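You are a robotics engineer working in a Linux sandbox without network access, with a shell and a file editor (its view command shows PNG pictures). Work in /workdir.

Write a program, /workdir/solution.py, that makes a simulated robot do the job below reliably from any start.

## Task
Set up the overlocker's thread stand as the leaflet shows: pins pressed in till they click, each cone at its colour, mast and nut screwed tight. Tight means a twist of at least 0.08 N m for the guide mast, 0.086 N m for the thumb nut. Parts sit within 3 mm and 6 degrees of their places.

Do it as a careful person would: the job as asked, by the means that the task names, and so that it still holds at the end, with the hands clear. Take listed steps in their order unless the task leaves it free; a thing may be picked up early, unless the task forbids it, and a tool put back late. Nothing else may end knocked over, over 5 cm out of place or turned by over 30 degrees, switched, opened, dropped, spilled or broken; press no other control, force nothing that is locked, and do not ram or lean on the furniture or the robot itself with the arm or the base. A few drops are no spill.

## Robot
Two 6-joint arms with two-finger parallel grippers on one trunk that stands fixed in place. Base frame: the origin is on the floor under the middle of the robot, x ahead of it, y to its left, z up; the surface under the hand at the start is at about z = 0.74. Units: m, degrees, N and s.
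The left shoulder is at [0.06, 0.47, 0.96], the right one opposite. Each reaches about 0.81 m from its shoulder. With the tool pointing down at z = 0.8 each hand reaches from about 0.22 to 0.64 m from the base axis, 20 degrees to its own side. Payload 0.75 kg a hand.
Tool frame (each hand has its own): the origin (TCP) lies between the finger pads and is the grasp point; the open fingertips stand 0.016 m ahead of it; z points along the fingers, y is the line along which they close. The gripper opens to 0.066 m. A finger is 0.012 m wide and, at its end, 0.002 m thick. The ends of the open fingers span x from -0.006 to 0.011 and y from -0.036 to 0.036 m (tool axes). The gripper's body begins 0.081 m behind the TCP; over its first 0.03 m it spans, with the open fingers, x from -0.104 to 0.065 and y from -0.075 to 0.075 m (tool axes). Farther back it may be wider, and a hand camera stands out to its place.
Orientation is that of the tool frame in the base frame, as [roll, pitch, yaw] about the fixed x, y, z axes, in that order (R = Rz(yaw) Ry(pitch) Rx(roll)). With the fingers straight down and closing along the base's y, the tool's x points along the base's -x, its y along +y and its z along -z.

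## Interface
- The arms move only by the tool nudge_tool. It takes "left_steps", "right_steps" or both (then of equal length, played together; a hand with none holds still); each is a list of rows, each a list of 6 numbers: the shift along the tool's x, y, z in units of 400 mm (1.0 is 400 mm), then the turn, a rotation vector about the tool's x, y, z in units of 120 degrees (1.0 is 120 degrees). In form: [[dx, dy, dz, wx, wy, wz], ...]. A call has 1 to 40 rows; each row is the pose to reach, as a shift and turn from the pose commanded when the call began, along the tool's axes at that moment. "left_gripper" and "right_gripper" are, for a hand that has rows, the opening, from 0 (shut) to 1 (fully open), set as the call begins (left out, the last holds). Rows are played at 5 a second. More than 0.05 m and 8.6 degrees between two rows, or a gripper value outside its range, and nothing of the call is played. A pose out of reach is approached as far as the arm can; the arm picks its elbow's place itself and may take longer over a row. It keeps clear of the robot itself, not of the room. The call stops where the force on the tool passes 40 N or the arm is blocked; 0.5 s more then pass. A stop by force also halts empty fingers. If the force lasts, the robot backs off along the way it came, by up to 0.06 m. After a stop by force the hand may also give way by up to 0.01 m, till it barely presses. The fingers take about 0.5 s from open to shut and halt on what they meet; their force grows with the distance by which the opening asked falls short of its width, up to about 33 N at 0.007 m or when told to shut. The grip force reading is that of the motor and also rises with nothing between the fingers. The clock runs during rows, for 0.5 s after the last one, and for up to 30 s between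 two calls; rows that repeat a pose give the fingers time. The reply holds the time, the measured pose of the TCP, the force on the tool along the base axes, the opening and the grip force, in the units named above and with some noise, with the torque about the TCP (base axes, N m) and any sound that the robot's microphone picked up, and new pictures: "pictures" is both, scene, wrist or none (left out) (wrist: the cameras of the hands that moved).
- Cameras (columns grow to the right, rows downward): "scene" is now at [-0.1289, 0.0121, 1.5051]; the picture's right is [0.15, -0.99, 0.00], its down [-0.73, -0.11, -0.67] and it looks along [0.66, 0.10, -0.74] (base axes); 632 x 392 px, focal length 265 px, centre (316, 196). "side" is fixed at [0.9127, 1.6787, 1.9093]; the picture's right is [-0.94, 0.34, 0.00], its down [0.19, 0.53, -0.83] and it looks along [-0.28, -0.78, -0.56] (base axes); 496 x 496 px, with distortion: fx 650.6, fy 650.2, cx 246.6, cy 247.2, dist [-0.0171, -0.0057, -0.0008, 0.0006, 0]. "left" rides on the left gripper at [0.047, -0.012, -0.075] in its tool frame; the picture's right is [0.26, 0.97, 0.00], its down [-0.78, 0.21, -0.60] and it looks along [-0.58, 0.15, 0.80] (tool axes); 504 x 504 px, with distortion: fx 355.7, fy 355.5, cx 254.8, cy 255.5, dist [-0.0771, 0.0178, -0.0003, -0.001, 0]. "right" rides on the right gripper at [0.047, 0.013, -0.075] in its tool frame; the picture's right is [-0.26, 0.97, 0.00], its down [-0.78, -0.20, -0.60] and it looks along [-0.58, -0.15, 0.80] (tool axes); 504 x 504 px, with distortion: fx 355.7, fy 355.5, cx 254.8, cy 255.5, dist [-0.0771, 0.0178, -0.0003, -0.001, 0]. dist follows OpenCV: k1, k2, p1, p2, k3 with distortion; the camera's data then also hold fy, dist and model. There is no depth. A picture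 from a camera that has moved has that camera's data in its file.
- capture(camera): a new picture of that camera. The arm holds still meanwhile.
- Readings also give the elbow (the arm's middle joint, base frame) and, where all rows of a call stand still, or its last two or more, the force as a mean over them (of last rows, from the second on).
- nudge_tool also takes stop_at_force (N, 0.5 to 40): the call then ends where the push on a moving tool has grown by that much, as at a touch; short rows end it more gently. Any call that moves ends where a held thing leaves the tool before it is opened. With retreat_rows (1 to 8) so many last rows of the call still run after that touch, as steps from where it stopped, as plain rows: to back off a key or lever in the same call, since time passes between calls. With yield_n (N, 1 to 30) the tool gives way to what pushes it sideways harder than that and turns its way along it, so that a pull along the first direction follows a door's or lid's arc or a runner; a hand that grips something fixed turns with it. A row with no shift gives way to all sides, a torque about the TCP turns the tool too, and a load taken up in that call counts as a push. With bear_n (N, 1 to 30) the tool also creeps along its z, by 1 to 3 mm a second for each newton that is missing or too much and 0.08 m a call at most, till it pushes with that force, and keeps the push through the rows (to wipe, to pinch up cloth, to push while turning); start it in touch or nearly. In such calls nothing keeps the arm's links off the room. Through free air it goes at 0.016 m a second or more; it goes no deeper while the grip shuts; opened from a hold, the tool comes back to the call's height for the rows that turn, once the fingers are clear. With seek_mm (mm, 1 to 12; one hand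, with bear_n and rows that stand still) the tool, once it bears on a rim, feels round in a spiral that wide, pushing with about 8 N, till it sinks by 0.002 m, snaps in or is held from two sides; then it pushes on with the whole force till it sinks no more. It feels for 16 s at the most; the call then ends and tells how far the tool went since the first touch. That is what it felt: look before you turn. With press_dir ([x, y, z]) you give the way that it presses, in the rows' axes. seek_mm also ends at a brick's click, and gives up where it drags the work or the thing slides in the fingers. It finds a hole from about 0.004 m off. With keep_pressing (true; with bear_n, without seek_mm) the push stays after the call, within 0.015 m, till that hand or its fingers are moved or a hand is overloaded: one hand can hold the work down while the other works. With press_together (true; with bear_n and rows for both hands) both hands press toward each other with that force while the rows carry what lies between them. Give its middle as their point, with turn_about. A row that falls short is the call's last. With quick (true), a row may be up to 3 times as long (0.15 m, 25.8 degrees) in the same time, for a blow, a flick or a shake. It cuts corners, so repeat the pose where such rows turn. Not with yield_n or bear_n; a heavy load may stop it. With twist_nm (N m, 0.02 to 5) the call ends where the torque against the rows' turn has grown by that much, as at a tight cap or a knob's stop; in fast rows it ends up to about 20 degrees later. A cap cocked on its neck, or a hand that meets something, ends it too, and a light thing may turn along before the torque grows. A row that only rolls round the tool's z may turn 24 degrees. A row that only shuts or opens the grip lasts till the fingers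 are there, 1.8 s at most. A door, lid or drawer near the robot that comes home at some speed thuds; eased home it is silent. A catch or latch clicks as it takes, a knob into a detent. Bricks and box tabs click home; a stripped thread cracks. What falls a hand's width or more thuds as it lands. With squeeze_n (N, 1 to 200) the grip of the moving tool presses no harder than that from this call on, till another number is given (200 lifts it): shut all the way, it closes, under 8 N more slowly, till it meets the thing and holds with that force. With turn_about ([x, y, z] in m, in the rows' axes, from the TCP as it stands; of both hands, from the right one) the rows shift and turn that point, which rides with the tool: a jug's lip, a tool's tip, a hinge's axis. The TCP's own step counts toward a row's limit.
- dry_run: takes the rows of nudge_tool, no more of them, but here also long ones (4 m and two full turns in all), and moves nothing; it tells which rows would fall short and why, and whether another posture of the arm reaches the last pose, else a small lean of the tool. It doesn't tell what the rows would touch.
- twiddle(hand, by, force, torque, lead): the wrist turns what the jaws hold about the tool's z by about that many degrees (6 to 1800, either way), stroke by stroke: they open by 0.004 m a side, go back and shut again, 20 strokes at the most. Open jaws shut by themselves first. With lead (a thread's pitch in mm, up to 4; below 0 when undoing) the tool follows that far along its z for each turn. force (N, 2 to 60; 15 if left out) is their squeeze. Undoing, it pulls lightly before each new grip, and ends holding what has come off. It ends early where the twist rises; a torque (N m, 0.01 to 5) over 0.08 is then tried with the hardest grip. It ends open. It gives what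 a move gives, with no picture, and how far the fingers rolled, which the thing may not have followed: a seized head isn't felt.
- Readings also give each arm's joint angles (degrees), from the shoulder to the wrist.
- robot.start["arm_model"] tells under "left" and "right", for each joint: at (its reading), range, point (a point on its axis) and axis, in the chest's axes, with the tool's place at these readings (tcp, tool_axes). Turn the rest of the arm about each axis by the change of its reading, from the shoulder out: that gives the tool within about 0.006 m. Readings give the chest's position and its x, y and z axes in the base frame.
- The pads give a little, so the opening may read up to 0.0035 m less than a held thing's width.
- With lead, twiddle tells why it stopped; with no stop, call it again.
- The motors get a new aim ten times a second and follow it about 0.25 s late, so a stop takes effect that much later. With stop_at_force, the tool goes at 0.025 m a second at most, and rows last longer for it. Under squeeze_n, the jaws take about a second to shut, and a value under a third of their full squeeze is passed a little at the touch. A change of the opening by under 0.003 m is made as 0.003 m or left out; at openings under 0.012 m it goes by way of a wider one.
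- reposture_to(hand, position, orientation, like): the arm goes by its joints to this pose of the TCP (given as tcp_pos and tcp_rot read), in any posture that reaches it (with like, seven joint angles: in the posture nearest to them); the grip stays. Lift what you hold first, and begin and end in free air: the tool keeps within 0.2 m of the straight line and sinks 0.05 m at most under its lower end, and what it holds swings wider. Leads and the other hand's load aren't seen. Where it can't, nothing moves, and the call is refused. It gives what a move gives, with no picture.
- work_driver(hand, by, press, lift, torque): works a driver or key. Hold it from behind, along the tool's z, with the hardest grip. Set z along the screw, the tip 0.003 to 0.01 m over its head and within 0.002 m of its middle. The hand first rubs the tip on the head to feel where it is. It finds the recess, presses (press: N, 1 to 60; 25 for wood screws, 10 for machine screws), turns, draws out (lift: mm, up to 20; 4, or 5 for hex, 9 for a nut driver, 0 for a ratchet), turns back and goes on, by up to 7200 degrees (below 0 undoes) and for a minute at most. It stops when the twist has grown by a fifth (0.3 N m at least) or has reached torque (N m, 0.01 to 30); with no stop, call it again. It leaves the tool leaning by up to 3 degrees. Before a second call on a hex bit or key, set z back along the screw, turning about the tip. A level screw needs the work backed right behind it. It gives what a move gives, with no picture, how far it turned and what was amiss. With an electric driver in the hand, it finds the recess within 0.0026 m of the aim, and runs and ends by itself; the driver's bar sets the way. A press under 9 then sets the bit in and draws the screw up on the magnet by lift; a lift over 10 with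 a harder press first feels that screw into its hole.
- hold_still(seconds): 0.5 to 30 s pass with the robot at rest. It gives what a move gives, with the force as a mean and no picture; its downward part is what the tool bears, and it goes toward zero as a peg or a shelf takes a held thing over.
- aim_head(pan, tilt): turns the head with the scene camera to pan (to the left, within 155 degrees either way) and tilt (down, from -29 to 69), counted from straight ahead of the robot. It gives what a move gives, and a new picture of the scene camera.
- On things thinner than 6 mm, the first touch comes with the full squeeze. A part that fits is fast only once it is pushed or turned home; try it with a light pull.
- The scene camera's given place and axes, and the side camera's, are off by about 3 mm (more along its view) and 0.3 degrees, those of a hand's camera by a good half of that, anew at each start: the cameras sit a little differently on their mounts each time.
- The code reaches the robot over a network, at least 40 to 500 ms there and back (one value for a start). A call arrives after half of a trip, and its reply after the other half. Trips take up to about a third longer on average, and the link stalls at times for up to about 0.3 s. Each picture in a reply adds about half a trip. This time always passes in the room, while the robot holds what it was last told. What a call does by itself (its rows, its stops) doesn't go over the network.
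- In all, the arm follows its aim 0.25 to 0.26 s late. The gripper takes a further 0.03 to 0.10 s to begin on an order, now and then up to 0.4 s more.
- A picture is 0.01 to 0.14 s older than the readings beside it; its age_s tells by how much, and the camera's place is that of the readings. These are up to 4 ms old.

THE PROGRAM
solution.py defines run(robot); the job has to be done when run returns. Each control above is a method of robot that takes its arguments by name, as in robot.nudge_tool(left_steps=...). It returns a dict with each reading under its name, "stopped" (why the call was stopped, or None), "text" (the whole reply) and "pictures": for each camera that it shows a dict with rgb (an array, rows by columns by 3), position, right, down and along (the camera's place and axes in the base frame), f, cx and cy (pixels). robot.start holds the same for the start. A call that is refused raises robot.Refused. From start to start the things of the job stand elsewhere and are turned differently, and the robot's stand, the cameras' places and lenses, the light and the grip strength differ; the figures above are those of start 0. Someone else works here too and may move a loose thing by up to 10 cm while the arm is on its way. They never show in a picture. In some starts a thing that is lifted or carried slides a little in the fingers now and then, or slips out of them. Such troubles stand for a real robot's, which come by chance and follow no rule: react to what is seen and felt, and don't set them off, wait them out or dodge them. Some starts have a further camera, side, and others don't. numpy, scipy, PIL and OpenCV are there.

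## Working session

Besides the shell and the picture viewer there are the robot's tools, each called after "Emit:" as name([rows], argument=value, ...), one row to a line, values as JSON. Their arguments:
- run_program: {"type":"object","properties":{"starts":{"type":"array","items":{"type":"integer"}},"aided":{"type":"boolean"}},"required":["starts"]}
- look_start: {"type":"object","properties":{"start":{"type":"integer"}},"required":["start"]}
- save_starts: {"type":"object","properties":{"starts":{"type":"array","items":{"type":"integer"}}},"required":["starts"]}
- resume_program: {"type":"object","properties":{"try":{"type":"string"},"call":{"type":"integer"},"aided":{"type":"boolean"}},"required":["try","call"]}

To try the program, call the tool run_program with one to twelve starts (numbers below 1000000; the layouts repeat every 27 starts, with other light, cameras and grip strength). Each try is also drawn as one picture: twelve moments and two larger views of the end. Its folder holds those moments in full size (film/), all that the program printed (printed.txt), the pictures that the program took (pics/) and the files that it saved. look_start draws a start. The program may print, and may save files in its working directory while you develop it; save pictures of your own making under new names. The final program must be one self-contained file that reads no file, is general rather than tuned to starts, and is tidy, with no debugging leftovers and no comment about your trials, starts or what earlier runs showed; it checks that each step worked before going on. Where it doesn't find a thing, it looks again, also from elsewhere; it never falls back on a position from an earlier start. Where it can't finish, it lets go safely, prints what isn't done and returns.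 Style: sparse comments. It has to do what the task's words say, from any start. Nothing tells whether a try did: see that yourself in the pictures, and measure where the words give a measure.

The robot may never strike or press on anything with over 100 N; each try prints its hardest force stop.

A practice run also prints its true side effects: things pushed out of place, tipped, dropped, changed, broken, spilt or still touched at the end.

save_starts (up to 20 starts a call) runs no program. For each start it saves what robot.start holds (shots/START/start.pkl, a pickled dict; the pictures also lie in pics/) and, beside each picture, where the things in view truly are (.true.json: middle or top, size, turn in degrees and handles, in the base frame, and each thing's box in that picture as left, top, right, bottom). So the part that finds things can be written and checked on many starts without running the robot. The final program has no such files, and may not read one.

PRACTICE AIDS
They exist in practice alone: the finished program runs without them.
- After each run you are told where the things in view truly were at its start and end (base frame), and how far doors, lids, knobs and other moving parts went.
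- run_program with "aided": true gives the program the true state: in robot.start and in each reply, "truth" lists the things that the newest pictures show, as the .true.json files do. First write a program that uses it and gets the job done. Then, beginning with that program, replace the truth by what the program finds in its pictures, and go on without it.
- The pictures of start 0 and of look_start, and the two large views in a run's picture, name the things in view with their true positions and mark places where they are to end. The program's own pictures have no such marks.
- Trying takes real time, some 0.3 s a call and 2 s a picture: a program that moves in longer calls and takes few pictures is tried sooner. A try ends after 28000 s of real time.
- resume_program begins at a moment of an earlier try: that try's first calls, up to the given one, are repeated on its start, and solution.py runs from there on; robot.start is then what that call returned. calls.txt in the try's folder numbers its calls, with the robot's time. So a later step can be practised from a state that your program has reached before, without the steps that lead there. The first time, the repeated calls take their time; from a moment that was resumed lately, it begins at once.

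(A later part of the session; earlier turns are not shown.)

```bash
cd /workdir && cat src/f_plan.py src/g_hands.py src/dev.py
```

```text
# ---------------------------------------------------------------- planning

FINGER_PLANES = np.unique(ConvexHull(FINGER).equations.round(6), axis=0)
BODY_CORNERS = np.array([[box[i, 0], box[j, 1], box[k, 2]] for box in BODY for i, j, k in np.ndindex(2, 2, 2)])
HAND_BALLS = np.array([(0, y, -0.086, 0.03) for y in np.linspace(-0.06, 0.06, 5)] + [(0.04, 0, -0.083, 0.036)]
                      + [(x, 0, -0.116, 0.036) for x in (-0.09, -0.05)] + [(0, 0, z, 0.042) for z in (-0.13, -0.17, -0.21)])
FINGER_BALLS = np.array([(0.004, 0.002, 0.008, 0.009), (0.002, 0.006, -0.01, 0.016), (0, 0.014, -0.04, 0.03)])


FINGER_POINTS = np.vstack([FINGER[:-4] + (FINGER[4:] - FINGER[:-4]) * k for k in (0, 0.33, 0.67, 1)])
# The robot keeps its hands off its own platform, whose upper front edge runs along y through this x and z.
PLATFORM = np.array([0.18, 0.836])


def off_platform(arm, q, opening):
    points = np.vstack([BODY_CORNERS, *[(FINGER_POINTS + [0, opening / 2, 0]) * [1, side, 1] for side in (1, -1)]])
    return (arm.chain(q)[0](points)[:, ::2] - PLATFORM).max(1).min()


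def arm_balls(arm, q):
    tool, (_, _, elbow, wrist, _, _) = arm.pose(q), arm.chain(q)[1]
    fingers = [(FINGER_BALLS + [0, arm.opening / 2, 0, 0]) * [1, side, 1, 1] for side in (1, -1)]
    links = np.vstack([np.linspace(wrist, elbow, 8), np.linspace(elbow, arm.shoulder, 6)])
    return np.vstack([placed(tool, np.vstack([HAND_BALLS, *fingers])), np.c_[links, np.full(len(links), 0.05)]])


def crossing(paths):
    """Whether two arms would come close if they ran their paths at once."""
    (a, ours), (b, theirs) = paths.items()
    return any(Space(a, arm_balls(b, theirs[min(k, len(theirs) - 1)])).apart(ours[min(k, len(ours) - 1)], OPEN) < 0.05
               for k in range(max(len(ours), len(theirs))))


def strain(q):
    """The cost of a posture: near full stretch, a straight wrist and the joints' ends, the arm obeys badly."""
    margin = np.minimum(q - JOINT_LOW, JOINT_HIGH - q)[[0, 1, 3, 4, 5]]
    short = np.r_[(62 * RAD - q[2]) / (10 * RAD), (30 * RAD - q[4]) / (8 * RAD), (10 * RAD - margin) / (5 * RAD), q[2] / (8 * RAD) - 17]
    return (np.maximum(short, 0) ** 2).sum() + (q[3] / (60 * RAD)) ** 2 + (q[5] / (200 * RAD)) ** 2


class Space:
    """The room an arm has: balls to keep clear of, and balls that only its fingers may touch."""

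    def __init__(self, arm, balls, touch=np.zeros((0, 4))):
        self.arm, self.balls = arm, np.vstack([balls, touch])
        self.firm = np.arange(len(self.balls)) < len(balls)

    def gap(self, q, opening, load=None):
        """The least distance of the hand, the forearm or a load's balls from the table or anything on it."""
        tool = self.arm.pose(q)
        tips = tool.p[2] + (FINGER[:, ::2] @ tool.R[2, ::2]).min() - abs(tool.R[2, 1]) * (opening / 2 + 0.004)
        gaps = [self.apart(q, opening), tool(BODY_CORNERS)[:, 2].min() - TABLE, 3 * (tips - TABLE),
                3 * off_platform(self.arm, q, opening)]
        if load is not None:
            load = placed(tool, load[::len(load) // 40 + 1])
            near = self.balls[self.firm & (norm(self.balls[:, :3] - load[:, :3].mean(0)) < 0.18 + self.balls[:, 3])]
            gaps += [(norm(load[:, None, :3] - near[:, :3]) - load[:, 3:] - near[:, 3]).min(initial=1), (load[:, 2] - load[:, 3]).min() - TABLE]
        return min(gaps)

    def apart(self, q, opening):
        """The least distance of the hand or the forearm from the balls; the fingers' counts double."""
        tool, (elbow, wrist) = self.arm.pose(q), self.arm.chain(q)[1][2:4]
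        points, radii = self.balls[:, :3], self.balls[:, 3]
        along = np.clip((points - wrist) @ (elbow - wrist) / FOREARM ** 2, 0, 1)
        gaps = [(norm(points - wrist - along[:, None] * (elbow - wrist)) - radii).min() - 0.042]
        p = (points - tool.p) @ tool.R
        near = norm(p + Z[:3] * 0.08) < 0.23 + radii
        if near.any():
            p, r = p[near], radii[near]
            outside = np.maximum(np.abs(p[:, None] - BODY.mean(1)) - (BODY[:, 1] - BODY[:, 0]) / 2, 0)
            p[:, 1] = np.abs(p[:, 1]) - opening / 2
            finger = (p @ FINGER_PLANES[:, :3].T + FINGER_PLANES[:, 3]).max(1) - r
            gaps += [(norm(outside).min(1) - r).min(), 2 * finger[self.firm[near]].min(initial=1)]
        return min(gaps)

    def cost(self, poses, opening, near=None):
        """How awkward it is to take these poses one after another; infinite if it can't be done."""
        joints = []
        for pose in poses:
            joints.append(near := self.arm.solve(pose, near))
            if near is None:
                return np.inf
        gap = min(self.gap(q, opening) for q in joints)
        failed = sum(norm(pose.p - poses[0].p) < 0.12 and norm(pose.to(poses[0])[3:]) < 20 * RAD for pose in self.arm.failed)
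        return max(map(strain, joints)) + (max(0.025 - gap, 0) / 0.008) ** 2 + 3 * failed if gap > 0.004 else np.inf

    def route(self, goal, opening, load=None):
        """A joint path to the goal pose that keeps clear. With a load the hand keeps its tilt on the way."""
        arm, rng = self.arm, np.random.default_rng(0)
        ends = [arm.q, arm.solve(goal)]
        if ends[1] is None or self.gap(ends[1], opening, load) < 0:
            raise Trouble("a place is out of reach")
        margins = [min(0.8 * g, g - 0.002) for g in (self.gap(q, opening, load) for q in ends)]

        def far(a, b):
            return np.abs(a - b) @ [0.4, 0.4, 0.3, 0.15, 0.15, 0.08]

        def leg(a, b):
            path = arm.sweep(b, a) if load is None else arm.line(arm.pose(b), 0.025, a)
            if path is None or far(path[-1], b) > 0.001:
                return None
            for q in rng.permutation([q for u, v in zip([a] + path, path) for q in ((u + v) / 2, v)]):
                need = min(0.03, *(margin + 0.08 * far(q, end) for margin, end in zip(margins, ends)))
                if q[2] > max(145 * RAD, ends[0][2], ends[1][2]) or self.gap(q, opening, load) < need:
                    return None
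            return path

        def shortened(vias):
            for k in range(len(vias) - 1, 0, -1):
                if path := leg(vias[0], vias[k]):
                    return path + shortened(vias[k:])
            return []

        if path := leg(*ends):
            return path
        trees = [[ends[:1]], [ends[1:]]]
        for k in range(3000):
            side = int(len(trees[0]) > len(trees[1])) if k % 3 else k % 2
            vias = trees[side][int(len(trees[side]) * rng.uniform() ** 2)]
            pose = arm.pose(vias[-1])
            back = level(arm.shoulder - pose.p) * 0.02 + UP * 0.04 - pose.axis * 0.02
            q = arm.solve(pose.moved((back + rng.normal(0, 0.04, 3)) * rng.uniform(0.4, 2), UP * rng.normal(0, min(k / 100, 0.5))))
            if q is not None and strain(q) < max(6, strain(vias[-1])) and leg(vias[-1], q):
                trees[side].append(vias + [q])
                for rest in sorted(trees[1 - side], key=lambda rest: far(rest[-1], q) + 0.1 * len(rest))[:3]:
                    chain = (vias + [q] + rest[::-1])[::1 - 2 * side]
                    if leg(q, rest[-1]) and (path := shortened(chain)) and far(path[-1], ends[1]) < 0.001:
                        return path
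        raise Trouble("there is no clear way")

    def viewpoint(self, points, distance, opening, screens, other=None, pitch=45 * RAD):
        """A tool pose whose camera sees the points past the screens, if possible across the line from another eye."""
        arm, point, options = self.arm, points.mean(0), []
        for heading in arm.heading(point) + np.arange(-90, 91, 15) * RAD:
            for tilt in np.arange(-15, 46, 10) * RAD:
                for far in (1, 1.3, 1.7):
                    pose = arm.aimed(point, heading, tilt, distance * far)
                    q = arm.solve(pose)
                    if q is not None:
                        sight = unit(point - pose(arm.mount.p))
                        cost = 0.3 * strain(q) + 3 * (far - 1) + ((np.arcsin(-sight[2]) - pitch) / (20 * RAD)) ** 2 + 0.5 * np.abs(q - arm.q).max()
                        options.append((cost + (0 if other is None else 14 * (level(sight) @ level(point - other)) ** 2), q, pose))
        best = np.inf, None
        for cost, q, pose in sorted(options, key=first):
            if cost < best[0] and self.gap(q, opening) > 0.03:
                cost += 12 * hidden(pose(arm.mount.p), points, screens).mean()
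                best = min(best, (cost, pose), key=first)
        return best[1]


# For each kind: height of the grip, opening before, squeeze, best tilt, lift off its place, way down to its seat,
# and the height at which it is taken when it lies.
Handling = namedtuple("Handling", "height opening squeeze tilt lift drop neck")
HANDLING = {
    "mast": Handling(0.135, 0.036, 200, 45, 0.04, 0.014, 0.145),
    "pin": Handling(0.074, 0.024, 200, 35, 0.04, 0.014, 0.078),
    "holder": Handling(0.021, 0.058, 15, 15, 0.03, 0.076, 0.027),
    "cone": Handling(0.076, 0.066, 14, 25, 0.03, 0.073, 0.085),
    "guide": Handling(0.008, 0.028, 200, 0, 0.04, 0.024, None),
    "nut": Handling(0.012, 0.05, 200, 40, 0.03, 0.012, 0.014),
}
HEADINGS = np.arange(-180, 180, 12) * RAD
APPROACH = 0.045


def grips(kind):
    """Ways to hold a part, as (cost, tool pose in the part's axes)."""
    how = HANDLING[kind]
    spots = [(UP * how.height, 0.0, 0)]
    if kind == "guide":
        spots = [((0, -0.035, how.height), h * RAD, 0) for h in (90, -90)]
        spots += [((x, BAR, how.height), h * RAD, 2) for x in (-0.021, 0.021) for h in (0, 180)]
    return [(extra + ((tilt - how.tilt) / 20) ** 2, Pose(point, tool_axes(heading, tilt * RAD)) @ Pose(-PAD))
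            for point, heading, extra in spots for tilt in range(-35, 56, 5 if kind == "guide" else 10)]


def best_turn(space, kind, grip, pose, rise):
    """The cheapest tool pose for a grip on a part at the pose, which the hand also rises from."""
    best = np.inf, None
    for heading in (0,) if kind == "guide" else HEADINGS:
        tool = pose @ Pose(R=rz(heading)) @ grip
        poses = [tool, tool.moved(-tool.axis * APPROACH), tool.moved(UP * rise)]
        best = min(best, (space.cost(poses, HANDLING[kind].opening), tool), key=first)
    return best
# ---------------------------------------------------------------- moving

class Hands:
    """Plays motions and keeps the arms' state up to date."""

    def __init__(self, robot):
        self.robot = robot
        self.left, self.right = self.arms = [Arm(name, robot.start) for name in ("left", "right")]
        self.reply, self.snaps = robot.start, 0

    def other(self, arm):
        return self.left if arm is self.right else self.right

    def take(self, reply):
        self.reply = reply
        self.snaps += "snap" in reply["text"]
        for arm in self.arms:
            arm.read(reply)
            if arm.held:
                arm.held.pose = arm.pose() @ arm.hold

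    def send(self, poses, **options):
        """Plays rows to the given commanded poses. Returns whether the call was stopped or fell short."""
        self.take(self.robot.nudge_tool(**{arm.name + "_steps": arm.steps(p) for arm, p in poses.items()}, **options))
        stopped = bool(self.reply["stopped"]) or "out of reach" in self.reply["text"]
        for arm, p in poses.items():
            arm.aim = p[-1]
            if stopped:
                arm.lose_aim()
        if "left the tool" in self.reply["text"] and any(arm.held for arm in poses):
            self.take(self.robot.hold_still(seconds=1.5))
        for arm in self.arms:
            if arm.held and arm.opening < 0.45 * arm.held.width(HANDLING[arm.held.kind].height):
                part, arm.held = arm.held, None
                part.pose = flat(*part.pose.p[:2], part.pose.yaw)
                raise Trouble(f"the {part} has slipped out of the fingers")
        return stopped

    def play(self, commands, **options):
        """Sends joint commands, a list for each arm. Returns whether it stopped early."""
        poses = {arm: arm.rows(c) for arm, c in commands.items()}
        n = max(map(len, poses.values()))
        poses = {arm: p + p[-1:] * (n - len(p)) for arm, p in poses.items()}
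        return any(self.send({arm: p[k:k + 40] for arm, p in poses.items()}, **options) for k in range(0, n, 40))

    def follow(self, paths, learn=True, rest=3, **options):
        """Runs joint paths with sag and friction allowed for."""
        led = {arm: arm.lead(path) for arm, path in paths.items()}
        stopped = self.play({arm: c + c[-1:] * rest for arm, (c, _) in led.items()}, **options)
        if learn and not stopped:
            for arm, path in paths.items():
                arm.learn(path[-1], led[arm][1])
        return stopped

    def shift(self, arm, by, rows=2):
        """Moves the commanded pose without turning it."""
        if self.send({arm: [arm.aim.moved(by)] * rows}):
            raise Trouble("the hand was stopped")

    def creep(self, arm, point, goal, way, beyond=0.0):
        """Leads a point of the tool along a way to the goal, in short steps that each undo the drift of the last.

        It then goes on for the distance beyond without steering. Returns how far the point is past the goal."""
        waist = -arm.side * arm.way[0]
        sent = led = (arm.pose()(point) - goal) @ way
        while True:
            miss = goal - arm.pose()(point)
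            ahead = miss @ way
            note("      creep", miss * 1e3, round(led * 1e3, 1))  #D
            if ahead + beyond < 0.0007 or led > beyond + 0.0025 or sent + ahead > 0.009:
                return -ahead
            step = min(ahead + beyond + 0.0003, 0.002)
            by, drift = way * step, miss - way * ahead
            if ahead > 0.0007 or not beyond:
                by += 0.6 * drift
                across = rz(arm.heading(goal))[:, 1]
                if by @ across * waist < -0.0002:
                    waist = -waist
                    by += across * waist * 0.0015
            self.shift(arm, by * min(1, 0.02 / norm(by)))
            sent, led = sent + step, step + (-ahead if ahead > 0.003 else led)

    def grip(self, arm, width, wait=4, **options):
        self.send({arm: [arm.aim] * wait}, **{arm.name + "_gripper": min(width / OPEN, 1.0)}, **options)

    def look(self, arm):
        return View(self.robot.capture(camera=arm.name)["pictures"][arm.name], arm)

    def regain_aim(self, arm, q):
        """Goes to the joint angles by an absolute command, so that the commanded pose is known again."""
        pose = arm.chain(q)[0]
        self.take(self.robot.reposture_to(hand=arm.name, position=pose.p.tolist(), like=np.insert(q / RAD, 2, 0).tolist(),
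                                          orientation=Rotation.from_matrix(pose.R).as_euler("xyz", degrees=True).tolist()))
        arm.aim, arm.unsure = pose, False
        arm.bias[0] = 0


import pickle, os, time, traceback
np.set_printoptions(suppress=True, linewidth=200, precision=2)
class Rec:
    def __init__(s, robot):
        s._r = robot; s.start = robot.start; s.Refused = robot.Refused; s.n = 0; s.truth = []; s.tbase = None
    def __getattr__(s, name):
        f = getattr(s._r, name)
        def g(**kw):
            r = f(**kw); s.n += 1
            if r.get('truth') and r.get('pictures'):
                s.truth = r['truth']
                for t in r['truth']:
                    if t['name'] == 'stand base': s.tbase = t
            if heard(r): say('    HEARD', s.n, heard(r))
            return r
        return g
_out = open('out.txt', 'w')
def say(*a): print(*a, file=_out, flush=True)
note = say
def truth_of(reply, name): return [t for t in reply['truth'] if t['name'] == name]
import sys, types
def _register():
    m = sys.modules.get('sol') or types.ModuleType('sol'); sys.modules['sol'] = m
    for k, v in list(globals().items()):
        if isinstance(v, (type, types.FunctionType)) and v.__module__ in (__name__, 'sol'):
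            v.__module__ = 'sol'; setattr(m, k, v)
def dump(obj, name):
    _register(); pickle.dump(obj, open(name, 'wb'))
def load(name):
    _register(); return pickle.load(open(name, 'rb'))
View.__getstate__ = lambda s: dict(s.__dict__, maps={})
Hands.__getstate__ = lambda s: dict(s.__dict__, robot=None)
def tr(robot, *names):
    out = {}
    for cam in ('scene', 'side'):
        try: r = robot.capture(camera=cam)
        except Exception: continue
        for t in r['truth']:
            if not names or t['name'] in names: out[(t['name'], tuple(t['centre']))] = (t['name'], t['centre'], t['yaw'], t['tilt'])
        if len(names) == 1 and out: break
    return list(out.values())
def brief(r, n):
    return f"t={r['clock']} F={r[n+'_contact_force']} M={r[n+'_moment']} op={r[n+'_opening']} gf={r[n+'_grasp_force']} stop={r['stopped']} " + ' | '.join(l for l in r['text'].split('\n') if not l.startswith(('left_', 'right_', 'clock', 'chest', 'head')))
def run(robot):
    robot = Rec(robot)
    try: main(robot)
    except Exception: say(traceback.format_exc()); print('EXC')
NAME = {'pin': 'spool pin', 'mast': 'guide mast', 'holder': 'cone holder', 'cone': 'overlock cone', 'nut': 'thumb nut', 'guide': 'thread guide', 'base': 'stand base'}
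def heard(r):
    return ' | '.join(l for l in r['text'].split('\n') if l and 'joints allow' not in l and 'stops so far' not in l and not l.startswith(('left_', 'right_', 'left : [', 'right : [', 'clock', 'chest', 'head', 'taken', 'pictures')))
def against(job, part, pose):
    """truth minus mine: centre xy, foot z, true tilt"""
    rb = job.robot
    if not rb.tbase: return ''
    G = job.base.pose @ flat(*rb.tbase['centre'][:2], rb.tbase['yaw'] * RAD).inv()
    c = pose([0, -0.027, 0.006]) if part.kind == 'guide' else pose(UP * PROFILES[part.kind][-1][0] / 2)
    T = [t for t in rb.truth if t['name'] == NAME[part.kind]]
    if not T: return 'T:none'
    t = min(T, key=lambda t: norm(G(t['centre']) - c))
    d = (G(t['centre']) - c) * 1e3
    return 'T:%.1f,%.1f,z%.1f,tilt%s/%.1f' % (d[0], d[1], d[2], t['tilt'], pose.lean / RAD) + (' yaw%.0f' % (wrap((t['yaw'] - rb.tbase['yaw']) * RAD) / RAD) if part.kind == 'guide' else '')
_kept = [0]
def keep(job, tag, part, views, fit):
    _kept[0] += 1
    dump((tag, copy(part), views, fit), 'k%03d.pkl' % _kept[0]); say('    kept', _kept[0])
def checkpoint(job, name):
    job.calls = job.robot.n
    open('ck_%s.txt' % name, 'w').write(str(job.reply['clock'])); dump(job, 'ck_%s.pkl' % name); say('CHECKPOINT', name, job.robot.n, job.reply['clock'])
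def restore(robot, path):
    job = load('/workdir/runs/' + path); job.robot = robot; robot.n = job.calls
    return job
Hands.__getstate__ = lambda s: dict(s.__dict__, robot=None, reply={k: v for k, v in s.reply.items() if k != 'pictures'})
Arm.drift = None
Arm.failed = ()
```

```bash
cd /workdir && cat src/h_room.py
```

```text
# ---------------------------------------------------------------- knowing the table

SURVEY = np.array([[-19, -40, 115, 2, 86, -101], [-10, -39, 105, 1, 99, -99], [-6, -7, 97, 6, 108, -30],
                   [34, 9, 70, 15, 110, 19], [47, 13, 74, -13, 86, 62], [66, -23, 94, -7, 80, 114]]) * RAD
HOME = np.array([10, -35, 110, 0, 90, 0]) * RAD
KIT = [("mast", None, 1), ("pin", None, 4), ("holder", None, 4), *[("cone", c, 1) for c in COLOURS], ("guide", None, 1), ("nut", None, 1)]


def depth_in(mask):
    return cv2.distanceTransform(mask.astype(np.uint8), cv2.DIST_L2, 5) * CELL


def off_base(pose, points):
    """Distance of points from the outline of the base at the pose."""
    return norm(np.maximum(np.abs(pose.inv()(points)[..., :2]) - [0.15, 0.06], 0))


class Room(Hands):
    """Knows where everything is, and moves the hands among it."""

    def __init__(self, robot):
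        super().__init__(robot)
        self.base, self.parts = None, []
        self.fixed, self.clear, self.rack = np.array([[0, 0, 0, 0.01]]), None, None
        self.rng = np.random.default_rng(1)

    def free_arms(self):
        return [arm for arm in self.arms if arm.held is None]

    def loose(self, kind=None, colour=None):
        return [p for p in self.parts if p.seat is None and kind in (None, p.kind) and colour in (None, p.colour)]

    def seated(self, kind):
        return {p.slot: p for p in self.parts if p.seat is not None and p.kind == kind}

    def set_base(self, pose):
        self.base.pose = pose
        for part in self.parts:
            if part.seat is not None:
                part.pose = pose @ part.seat

    def balls(self, *without):
        return np.vstack([self.fixed] + [p.balls() for p in [self.base, *self.parts] if p is not None and p not in without])

    def other_balls(self, arm):
        other = self.other(arm)
        return arm_balls(other, other.q)

    def space(self, arm, touch=(), without=(), alone=False):
        balls = self.balls(arm.held, *touch, *without)
        if not alone:
            balls = np.vstack([balls, self.other_balls(arm)])
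        return Space(arm, balls, np.vstack([np.zeros((0, 4))] + [p.balls() for p in touch]))

    def move(self, arm, goal, opening=None, touch=()):
        """Goes round everything to a tool pose."""
        load, arm.drift = None if arm.held is None else arm.held.balls(arm.hold), None
        path = self.space(arm, touch).route(goal, max(arm.opening, opening or 0), load)
        if self.follow({arm: path}, **({} if opening is None else {arm.name + "_gripper": opening / OPEN})):
            raise Trouble("the arm was stopped on its way")

    def go_home(self, arm):
        if arm.held is None and np.abs(arm.q - HOME).max() > 5 * RAD:
            self.move(arm, arm.pose(HOME))

    def line(self, arm, goal, step=0.012, **options):
        path = arm.line(goal, step)
        if path is None:
            raise Trouble("a place is out of reach")
        return self.follow({arm: path}, **options)

    def look_from(self, postures):
        """Pictures from postures high over the table, each arm on its own side."""
        views = []
        for joints in zip(*postures.values()):
            if len(joints) == 1 and self.space(*postures).gap(joints[0], OPEN) < 0.03:
                continue
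            paths = {arm: self.space(arm, alone=len(postures) == 2).route(arm.pose(q), arm.opening) for arm, q in zip(postures, joints)}
            if len(paths) == 2 and crossing(paths):
                for arm, q in zip(postures, joints):
                    self.move(arm, arm.pose(q))
            elif self.follow(paths):
                raise Trouble("the arm was stopped on its way")
            views += [self.look(arm) for arm in postures]
        return views

    def postures_over(self, arm, point, n):
        """High postures that look at the point, as unlike each other as calibration wants them."""
        options = []
        for _ in range(3000):
            x, y, heading, tilt, distance, roll = self.rng.uniform([-0.03, -0.03, -0.7, -0.2, 0.3, -1.6], [0.03, 0.03, 0.7, 0.95, 0.55, 1.6])
            pose = arm.aimed(point + [x, y, 0.02], arm.heading(point) + heading, tilt, distance, roll)
            q, hand = arm.solve(pose), pose(HAND_BALLS[:, :3])
            if q is not None and strain(q) < 6 and abs(q[5]) < 2.2 and 1.03 < pose.p[2] < 1.16 and hand[:, 2].min() > 1.05 \
                    and min(pose.p[1] * arm.side, (hand[:, 1] * arm.side).min()) > 0.07:
                options.append((q, arm.camera_jacobian(q) / np.repeat([0.0005, 0.0015], 3)[:, None]))
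            if len(options) > 120:
                break
        doubt, chosen = np.diag(CAL_SPREAD ** 2), []
        for _ in range(n if options else 0):
            q, J = max(options, key=lambda option: np.linalg.slogdet(np.eye(6) + option[1] @ doubt @ option[1].T)[1])
            doubt = np.linalg.inv(np.linalg.inv(doubt) + J.T @ J)
            chosen.append(q)
        return sorted(chosen, key=lambda q: abs(q[5] - arm.q[5])) or [HOME] * n

    def rise(self):
        """The free hands let go of whatever they touch, and go up and home."""
        for arm in sorted(self.free_arms(), key=lambda arm: -arm.pose().p[2]):
            if arm.opening < OPEN - 0.002:
                self.grip(arm, arm.opening + 0.012, 3)
                space, back = self.space(arm), arm.line(arm.pose() @ Pose(-UP * APPROACH))
                if back and space.gap(arm.q, arm.opening) < min(0.015, space.gap(back[-1], arm.opening)):
                    self.follow({arm: back})
            self.go_home(arm)
            if arm.opening < OPEN - 0.002:
                self.grip(arm, OPEN, 1)

    def sight(self, views):
        """Calibrates the arms on the base. Returns its pose, and how often the less lucky hand has seen it."""
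        pose, fits = None, []
        for _ in range(2):
            fits = [(view, pose and sight_base(view, pose) or sight_base(view)) for view in views]
            fits = [(view, fit) for view, fit in fits if fit]
            if fits:
                pose = calibrate(self.arms, [(view, view.pose.inv() @ fit.pose, fit.info) for view, fit in fits],
                                 pose or flat(*fits[0][1].pose.p[:2], fits[0][1].pose.yaw))
                for view in views:
                    view.update()
        note("sight", "".join(v.arm.name[0] for v, _ in fits), pose and (pose.p * 1e3, pose.yaw / RAD))  #D
        return pose, min(sum(view.arm is arm for view, _ in fits) for arm in self.arms)

    def first_look(self):
        for arm in self.arms:
            self.regain_aim(arm, SURVEY[0])
        views = [self.look(arm) for arm in self.arms] + self.look_from({arm: SURVEY[1:] for arm in self.arms})
        for arm in self.arms:
            arm.wood = np.median(np.vstack([tint_of(table_tones(view)) for view in views if view.arm is arm]), 0)
        pose = self.sight(views)[0]
        for _ in range(4):
            point = pose.p if pose else np.r_[self.rng.uniform([0.35, -0.12], [0.55, 0.12]), TABLE]
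            views += self.look_from({arm: self.postures_over(arm, point, 4) for arm in self.arms})
            pose, count = self.sight(views)
            if count >= 4:
                self.base = Part("base", pose)
                self.take_stock(views)
                return self.map_table(views)
        raise Trouble("the base is not to be seen")

    def unhidden(self, part):
        """The part's model without the edges that other things hide."""
        balls = placed(part.pose.inv(), self.balls(part, *[arm.held for arm in self.arms]))

        def model(eye):
            kind, edges = part.model(eye)
            return kind, edges[~hidden(eye, edges[:, :3], balls)]
        return model

    def sitting(self, part, views):
        """The fit of a part on its seat, where it may not be quite home; None if it isn't there."""
        views, model = nearest_views(part, views, 4), self.unhidden(part)
        if not views:
            return None
        changes = lattice((Z, 0.01, 0.002), (ROLL, 0.045, 0.015), (PITCH, 0.045, 0.015)) + Z * 0.004
        fit = Fit(model, views, search(model, views, part.pose, changes)[0], np.r_[0.002, 0.002, 0.003, [0.03] * 3], (4, 2.5))
        if part.kind == "guide" and fit.share < 0.5:
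            fit = self.fit_guide(part, views)
        miss = part.pose.to(fit.pose)
        note("  sits", part, fit.count, round(fit.share, 2), miss[:3] * 1e3, miss[3:] / RAD, against(self, part, fit.pose))  #D
        keep(self, "sits", part, views, fit)  #D
        return fit if fit.count > 12 and fit.share > 0.4 and norm(miss[:2]) < 0.005 else None

    def fit_guide(self, guide, views):
        """Fits the guide on the mast, however it is turned and however far it droops."""
        seat, model = SEATS["guide"][0], self.unhidden(guide)
        starts = [self.base.pose @ seat @ Pose(R=rz(yaw * RAD)) @ Pose().toward(DROOP, share)
                  for yaw in range(0, 360, 10) for share in (0, 0.33, 0.67, 1)]
        guess = max((search(model, views, pose, lattice((YAW, 0.09, 0.011))) for pose in starts), key=lambda found: found[1])[0]
        fit = Fit(model, views, guess, np.array([0.0005, 0.0005, 0.0005, 0.03, 0.03, 0.05]), (6, 4, 2.5))
        if fit.share > 0.5:
            guide.seat = Pose(seat.p, self.base.pose.R.T @ fit.pose.R)
            guide.pose = self.base.pose @ guide.seat
        return fit

    def check_seats(self, views):
        """A part that was not yet fast may have come off, and one that was missed may sit in its place after all."""
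        for kind, seats in SEATS.items():
            for slot in range(len(seats)):
                known = self.seated(kind).get(slot)
                part = known or Part(kind, Pose(), COLOURS[slot] if kind == "cone" else None).put(self.base, slot)
                if not (known and (known.fast or kind in ("holder", "cone"))):
                    there = self.sitting(part, views) and part.has_colour(views)
                    if known and not there:
                        self.parts.remove(part)
                    elif there and not known:
                        self.parts.append(part)
            if len(self.seated(kind)) < len(seats):
                return

    def find_base(self, views=()):
        """Finds the base again, with all that is on it. Returns the views."""
        self.rise()
        views = list(views)
        for n in (1 if views else 2, 2, 3):
            views += self.look_from({arm: self.postures_over(arm, self.base.pose.p, n) for arm in self.free_arms()})
            near = sorted(views, key=lambda view: -shown(view, self.base.pose(BASE_RIM[:, :3])).mean() + norm(view.pose.p - self.base.pose.p))[:4]
            guesses = [self.base.pose] + [g for g in base_guesses(views) if abs(wrap(g.yaw - self.base.pose.yaw)) < np.pi / 2]
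            model, spread = self.unhidden(self.base), np.array([0.03, 0.03, 0, 0, 0, 0.2])
            fit = max((Fit(model, near, guess, spread, (16, 8, 4, 2.5)) for guess in guesses), key=lambda fit: fit.count)
            note("  base found", fit.count, round(fit.share, 2), self.base.pose.to(fit.pose)[[0, 1, 5]] * [1e3, 1e3, 1 / RAD])  #D
            if fit.count > 80 and fit.share > 0.4:
                self.set_base(fit.pose)
                return views
        raise Trouble("the base is not to be seen")

    def look_round(self):
        """Finds everything anew, with more looks at the places where something has changed."""
        places = [part.pose.p for part in self.loose()]
        self.rise()
        for arm in self.free_arms():
            self.regain_aim(arm, HOME)
        views = self.find_base(self.look_from({arm: SURVEY for arm in self.free_arms()}))
        for _ in range(3):
            self.check_seats(views)
            self.take_stock(views)
            dump((self, views), "round%d.pkl" % self.robot.n)  #D
            if len(self.parts) == sum(n for _, _, n in KIT) and not any(part.fallen and part.kind in RODS for part in self.loose()):
                break
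            point = max(places or [self.base.pose.p], key=lambda p: min([norm(p - part.pose.p) for part in self.loose() if not part.fallen] + [1]))
            point = point * [1, 1, 0] + np.r_[self.rng.normal(0, 0.05, 2), TABLE]
            views += self.look_from({arm: self.postures_over(arm, point, 2) for arm in self.free_arms()})

    def floor(self, kind, point):
        """The height over the table at which a part stands at the point."""
        if self.rack is None:
            return RACK_FLOOR * (kind in RODS)
        away = norm((self.rack - point)[:, :2]).min(initial=1)
        if away < 0.03:
            return RACK_FLOOR if kind in RODS and away < 0.008 else RACK_TOP
        return BASE_TOP * (off_base(self.base.pose, point) == 0)

    def take_stock(self, views):
        self.parts = [p for p in self.parts if p.seat is not None or any(p is arm.held for arm in self.arms)]
        for kind, colour, n in KIT:
            guesses = candidates(views, kind, colour, n + 4) if self.count(kind, colour) < n else []
            if kind != "guide":
                guesses = [(score, pose.moved(UP * self.floor(kind, pose.p))) for score, pose in guesses]
            self.enlist(views, kind, colour, n, guesses, 0.55 if self.rack is not None else 0)
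        for kind, colour, n in KIT:
            if self.count(kind, colour) < n and self.rack is not None and kind != "guide":
                open_ = depth_in(depth_in(~self.clear) < 0.05) > 0.056
                for part in self.parts:
                    open_ &= norm((GRID - part.balls()[:, :3].mean(0))[..., :2]) > 0.02
                self.enlist(views, kind, colour, n, strays(views, kind, colour, open_), 0.4)
        note("stock", [(str(p), (p.pose.p * 1e3).round().tolist(), round(p.pose.lean / RAD)) for p in self.loose()])  #D

    def count(self, kind, colour):
        return sum((p.kind, p.colour) == (kind, colour) for p in self.parts)

    def enlist(self, views, kind, colour, n, guesses, share):
        """Takes the guesses that fit best into the list of parts, till it holds n of the kind."""
        found = []
        for score, pose in guesses:
            part = Part(kind, pose, colour)
            fit = locate(part, views, 0.008)
            if fit and fit.share > share and score + fit.share > (1.4 if kind == "guide" else 0.9):
                part.pose = fit.pose
                found.append((score + fit.share, part))
        for _, part in sorted(found, key=lambda f: -f[0]):
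            alike = [p.balls()[:, :3] for p in self.parts if p.kind == kind or kind == "pin" and p.kind == "mast"]
            middle = part.balls()[:, :3].mean(0)
            if self.count(kind, colour) < n and all(norm(balls - middle).min() > 0.025 for balls in alike):
                self.parts.append(part)

    def map_table(self, views):
        """Works out where the table is clear, and what else stands on it."""
        taken, wooden = off_base(self.base.pose, GRID) < 0.028, np.zeros(GRID.shape[:2], bool)
        for part in self.loose():
            away = norm((GRID - part.pose.p)[..., :2])
            if part.kind in STANDING:
                taken |= away < RADIUS[part.kind] + (0.03 if part.kind == "cone" else 0.02)
            else:
                wooden |= away < (0.22 if part.kind == "guide" else 0.06)
        table = cv2.medianBlur((taken | (level_map(views, "wood", 0)[0] > 0.2)).astype(np.uint8), 5) > 0
        self.clear = table & (taken | ~wooden | (cv2.blur(level_map(views, "busy", 0.006)[0], (2, 2)) < 0.3))
        beyond = cv2.morphologyEx((~table & (GRID[..., 0] > 0.5) & (abs(GRID[..., 1]) < 0.55)).astype(np.uint8), cv2.MORPH_OPEN, np.ones((9, 9)))
        depth, cells = depth_in(beyond)[::5, ::8], GRID[::5, ::8]
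        near = (depth > 0.008) & (depth < 0.12)
        fixed = [np.c_[cells[near] + (TABLE + 3 * (depth[near, None] - 0.014)) * UP, np.full(near.sum(), 0.022)]]
        self.rack = np.array([part.pose.p for part in self.loose() if part.kind in RODS]).reshape(-1, 3)
        for hole in self.rack:
            ring = circle(hole * [1, 1, 0] + UP * (TABLE + 0.014), 0.022, 8)[:, :3]
            fixed.append(np.c_[ring, np.full(8, 0.014)])
            self.clear &= norm((GRID - hole)[..., :2]) > 0.03
        self.fixed = np.vstack(fixed)

    def base_in_place(self, view):
        fit = Fit(base_model, [view], self.base.pose, np.array([0.003, 0.003, 0.001, 0.002, 0.002, 0.02]), (8, 4, 2.5))
        note("  base", fit.count, round(fit.share, 2), self.base.pose.to(fit.pose) * 1e3)  #D
        return fit.count > 12 and fit.share > 0.4

    def spots(self, part, yaw, keep_off=False):
        """Points of the table with room for a part, and how much room is left round it there."""
        free = self.clear & (off_base(self.base.pose, GRID) > 0) & np.logical_not(keep_off)
        for other in self.loose():
            for ball in other.balls()[::2] if other is not part else ():
                free &= norm((GRID - ball[:3])[..., :2]) > ball[3] + CELL
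        depth, points = depth_in(np.pad(free, 1))[1:-1, 1:-1], GRID[::3, ::3][free[::3, ::3]] + UP * TABLE
        room = np.min([depth[cell_of(points + ball[:3])] - ball[3] for ball in part.balls(Pose(R=rz(yaw))) if ball[2] < 0.01], 0)
        return points[room > 0.01], room[room > 0.01]

    def plan_shift(self):
        """The best pull of the base toward easy reach: the poses on the way, and the parts that stand there."""
        depth, standing = depth_in(np.pad(self.clear, 1))[1:-1, 1:-1], [p for p in self.loose() if p.kind in STANDING]
        places, radii = np.array([p.pose.p for p in standing]), np.array([RADIUS[p.kind] for p in standing])
        best = remoteness(self.base.pose, self.arms), [], []
        for shift in lattice((X, 0.26, 0.008), (Y, 0.2, 0.008))[:, :3]:
            effort = min(pull_cost(arm, self.base.pose(STUD), shift) for arm in self.arms)
            poses = dragged(self.base.pose, shift) if effort < best[0] else [self.base.pose]
            cost = 0.5 + remoteness(poses[-1], self.arms) + 8 * norm(shift) + 0.5 * effort
            if cost < best[0]:
                margin = 0.006 + 0.05 * norm(shift)
                room = min(depth[cell_of(pose(BASE_RIM[:, :3]))].min() for pose in poses[2:] or poses)
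                gaps = np.min([off_base(pose, places) for pose in poses[2:] or poses], 0) - radii
                cost += (gaps < margin).sum() * 0.7 + (max(margin - room, 0) / 0.006) ** 2 + (np.inf if room == 0 else 0)
                best = min(best, (cost, poses, [p for p, gap in zip(standing, gaps) if gap < margin]), key=first)
        return best[1:]


def pull_cost(arm, stud, shift):
    """An arm can only draw the base in, more or less toward its shoulder."""
    slant = np.arccos(-0.999 * unit(shift) @ rz(arm.heading(stud + shift))[:, 0]) / RAD
    return (slant / 45) ** 4 if slant < 66 and norm((stud - arm.shoulder)[:2]) < 0.715 else np.inf


def dragged(pose, shift, steps=8):
    """The poses that the base passes through when it is pulled by its stud."""
    poses, stud = [], STUD * [1, 1, 0]
    for _ in range(steps):
        arm = pose.R @ stud
        R = rz(cross(arm, shift / steps)[2] / 0.023) @ pose.R
        poses.append(pose := Pose(pose(stud) + shift / steps - R @ stud, R))
    return poses


def remoteness(pose, arms):
    """The cost of the base's place: the left arm has to reach the holes, and either arm the stud from above."""
    stud, holes = pose(STUD)[:2], pose(HOLES)[:, :2]
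    left, right = (arm.shoulder[:2] for arm in arms)
    behind = (unit(holes - stud) * unit(holes - left)).sum(1) > 0.7
    over = [(min(norm(stud - left), norm(stud - right)) - 0.485) / 0.018, (norm(stud - left) - 0.57) / 0.03,
            ((norm(holes - left) + 0.02 * behind).max() - 0.65) / 0.02]
    return (np.maximum(over, 0) ** 2).sum()
```

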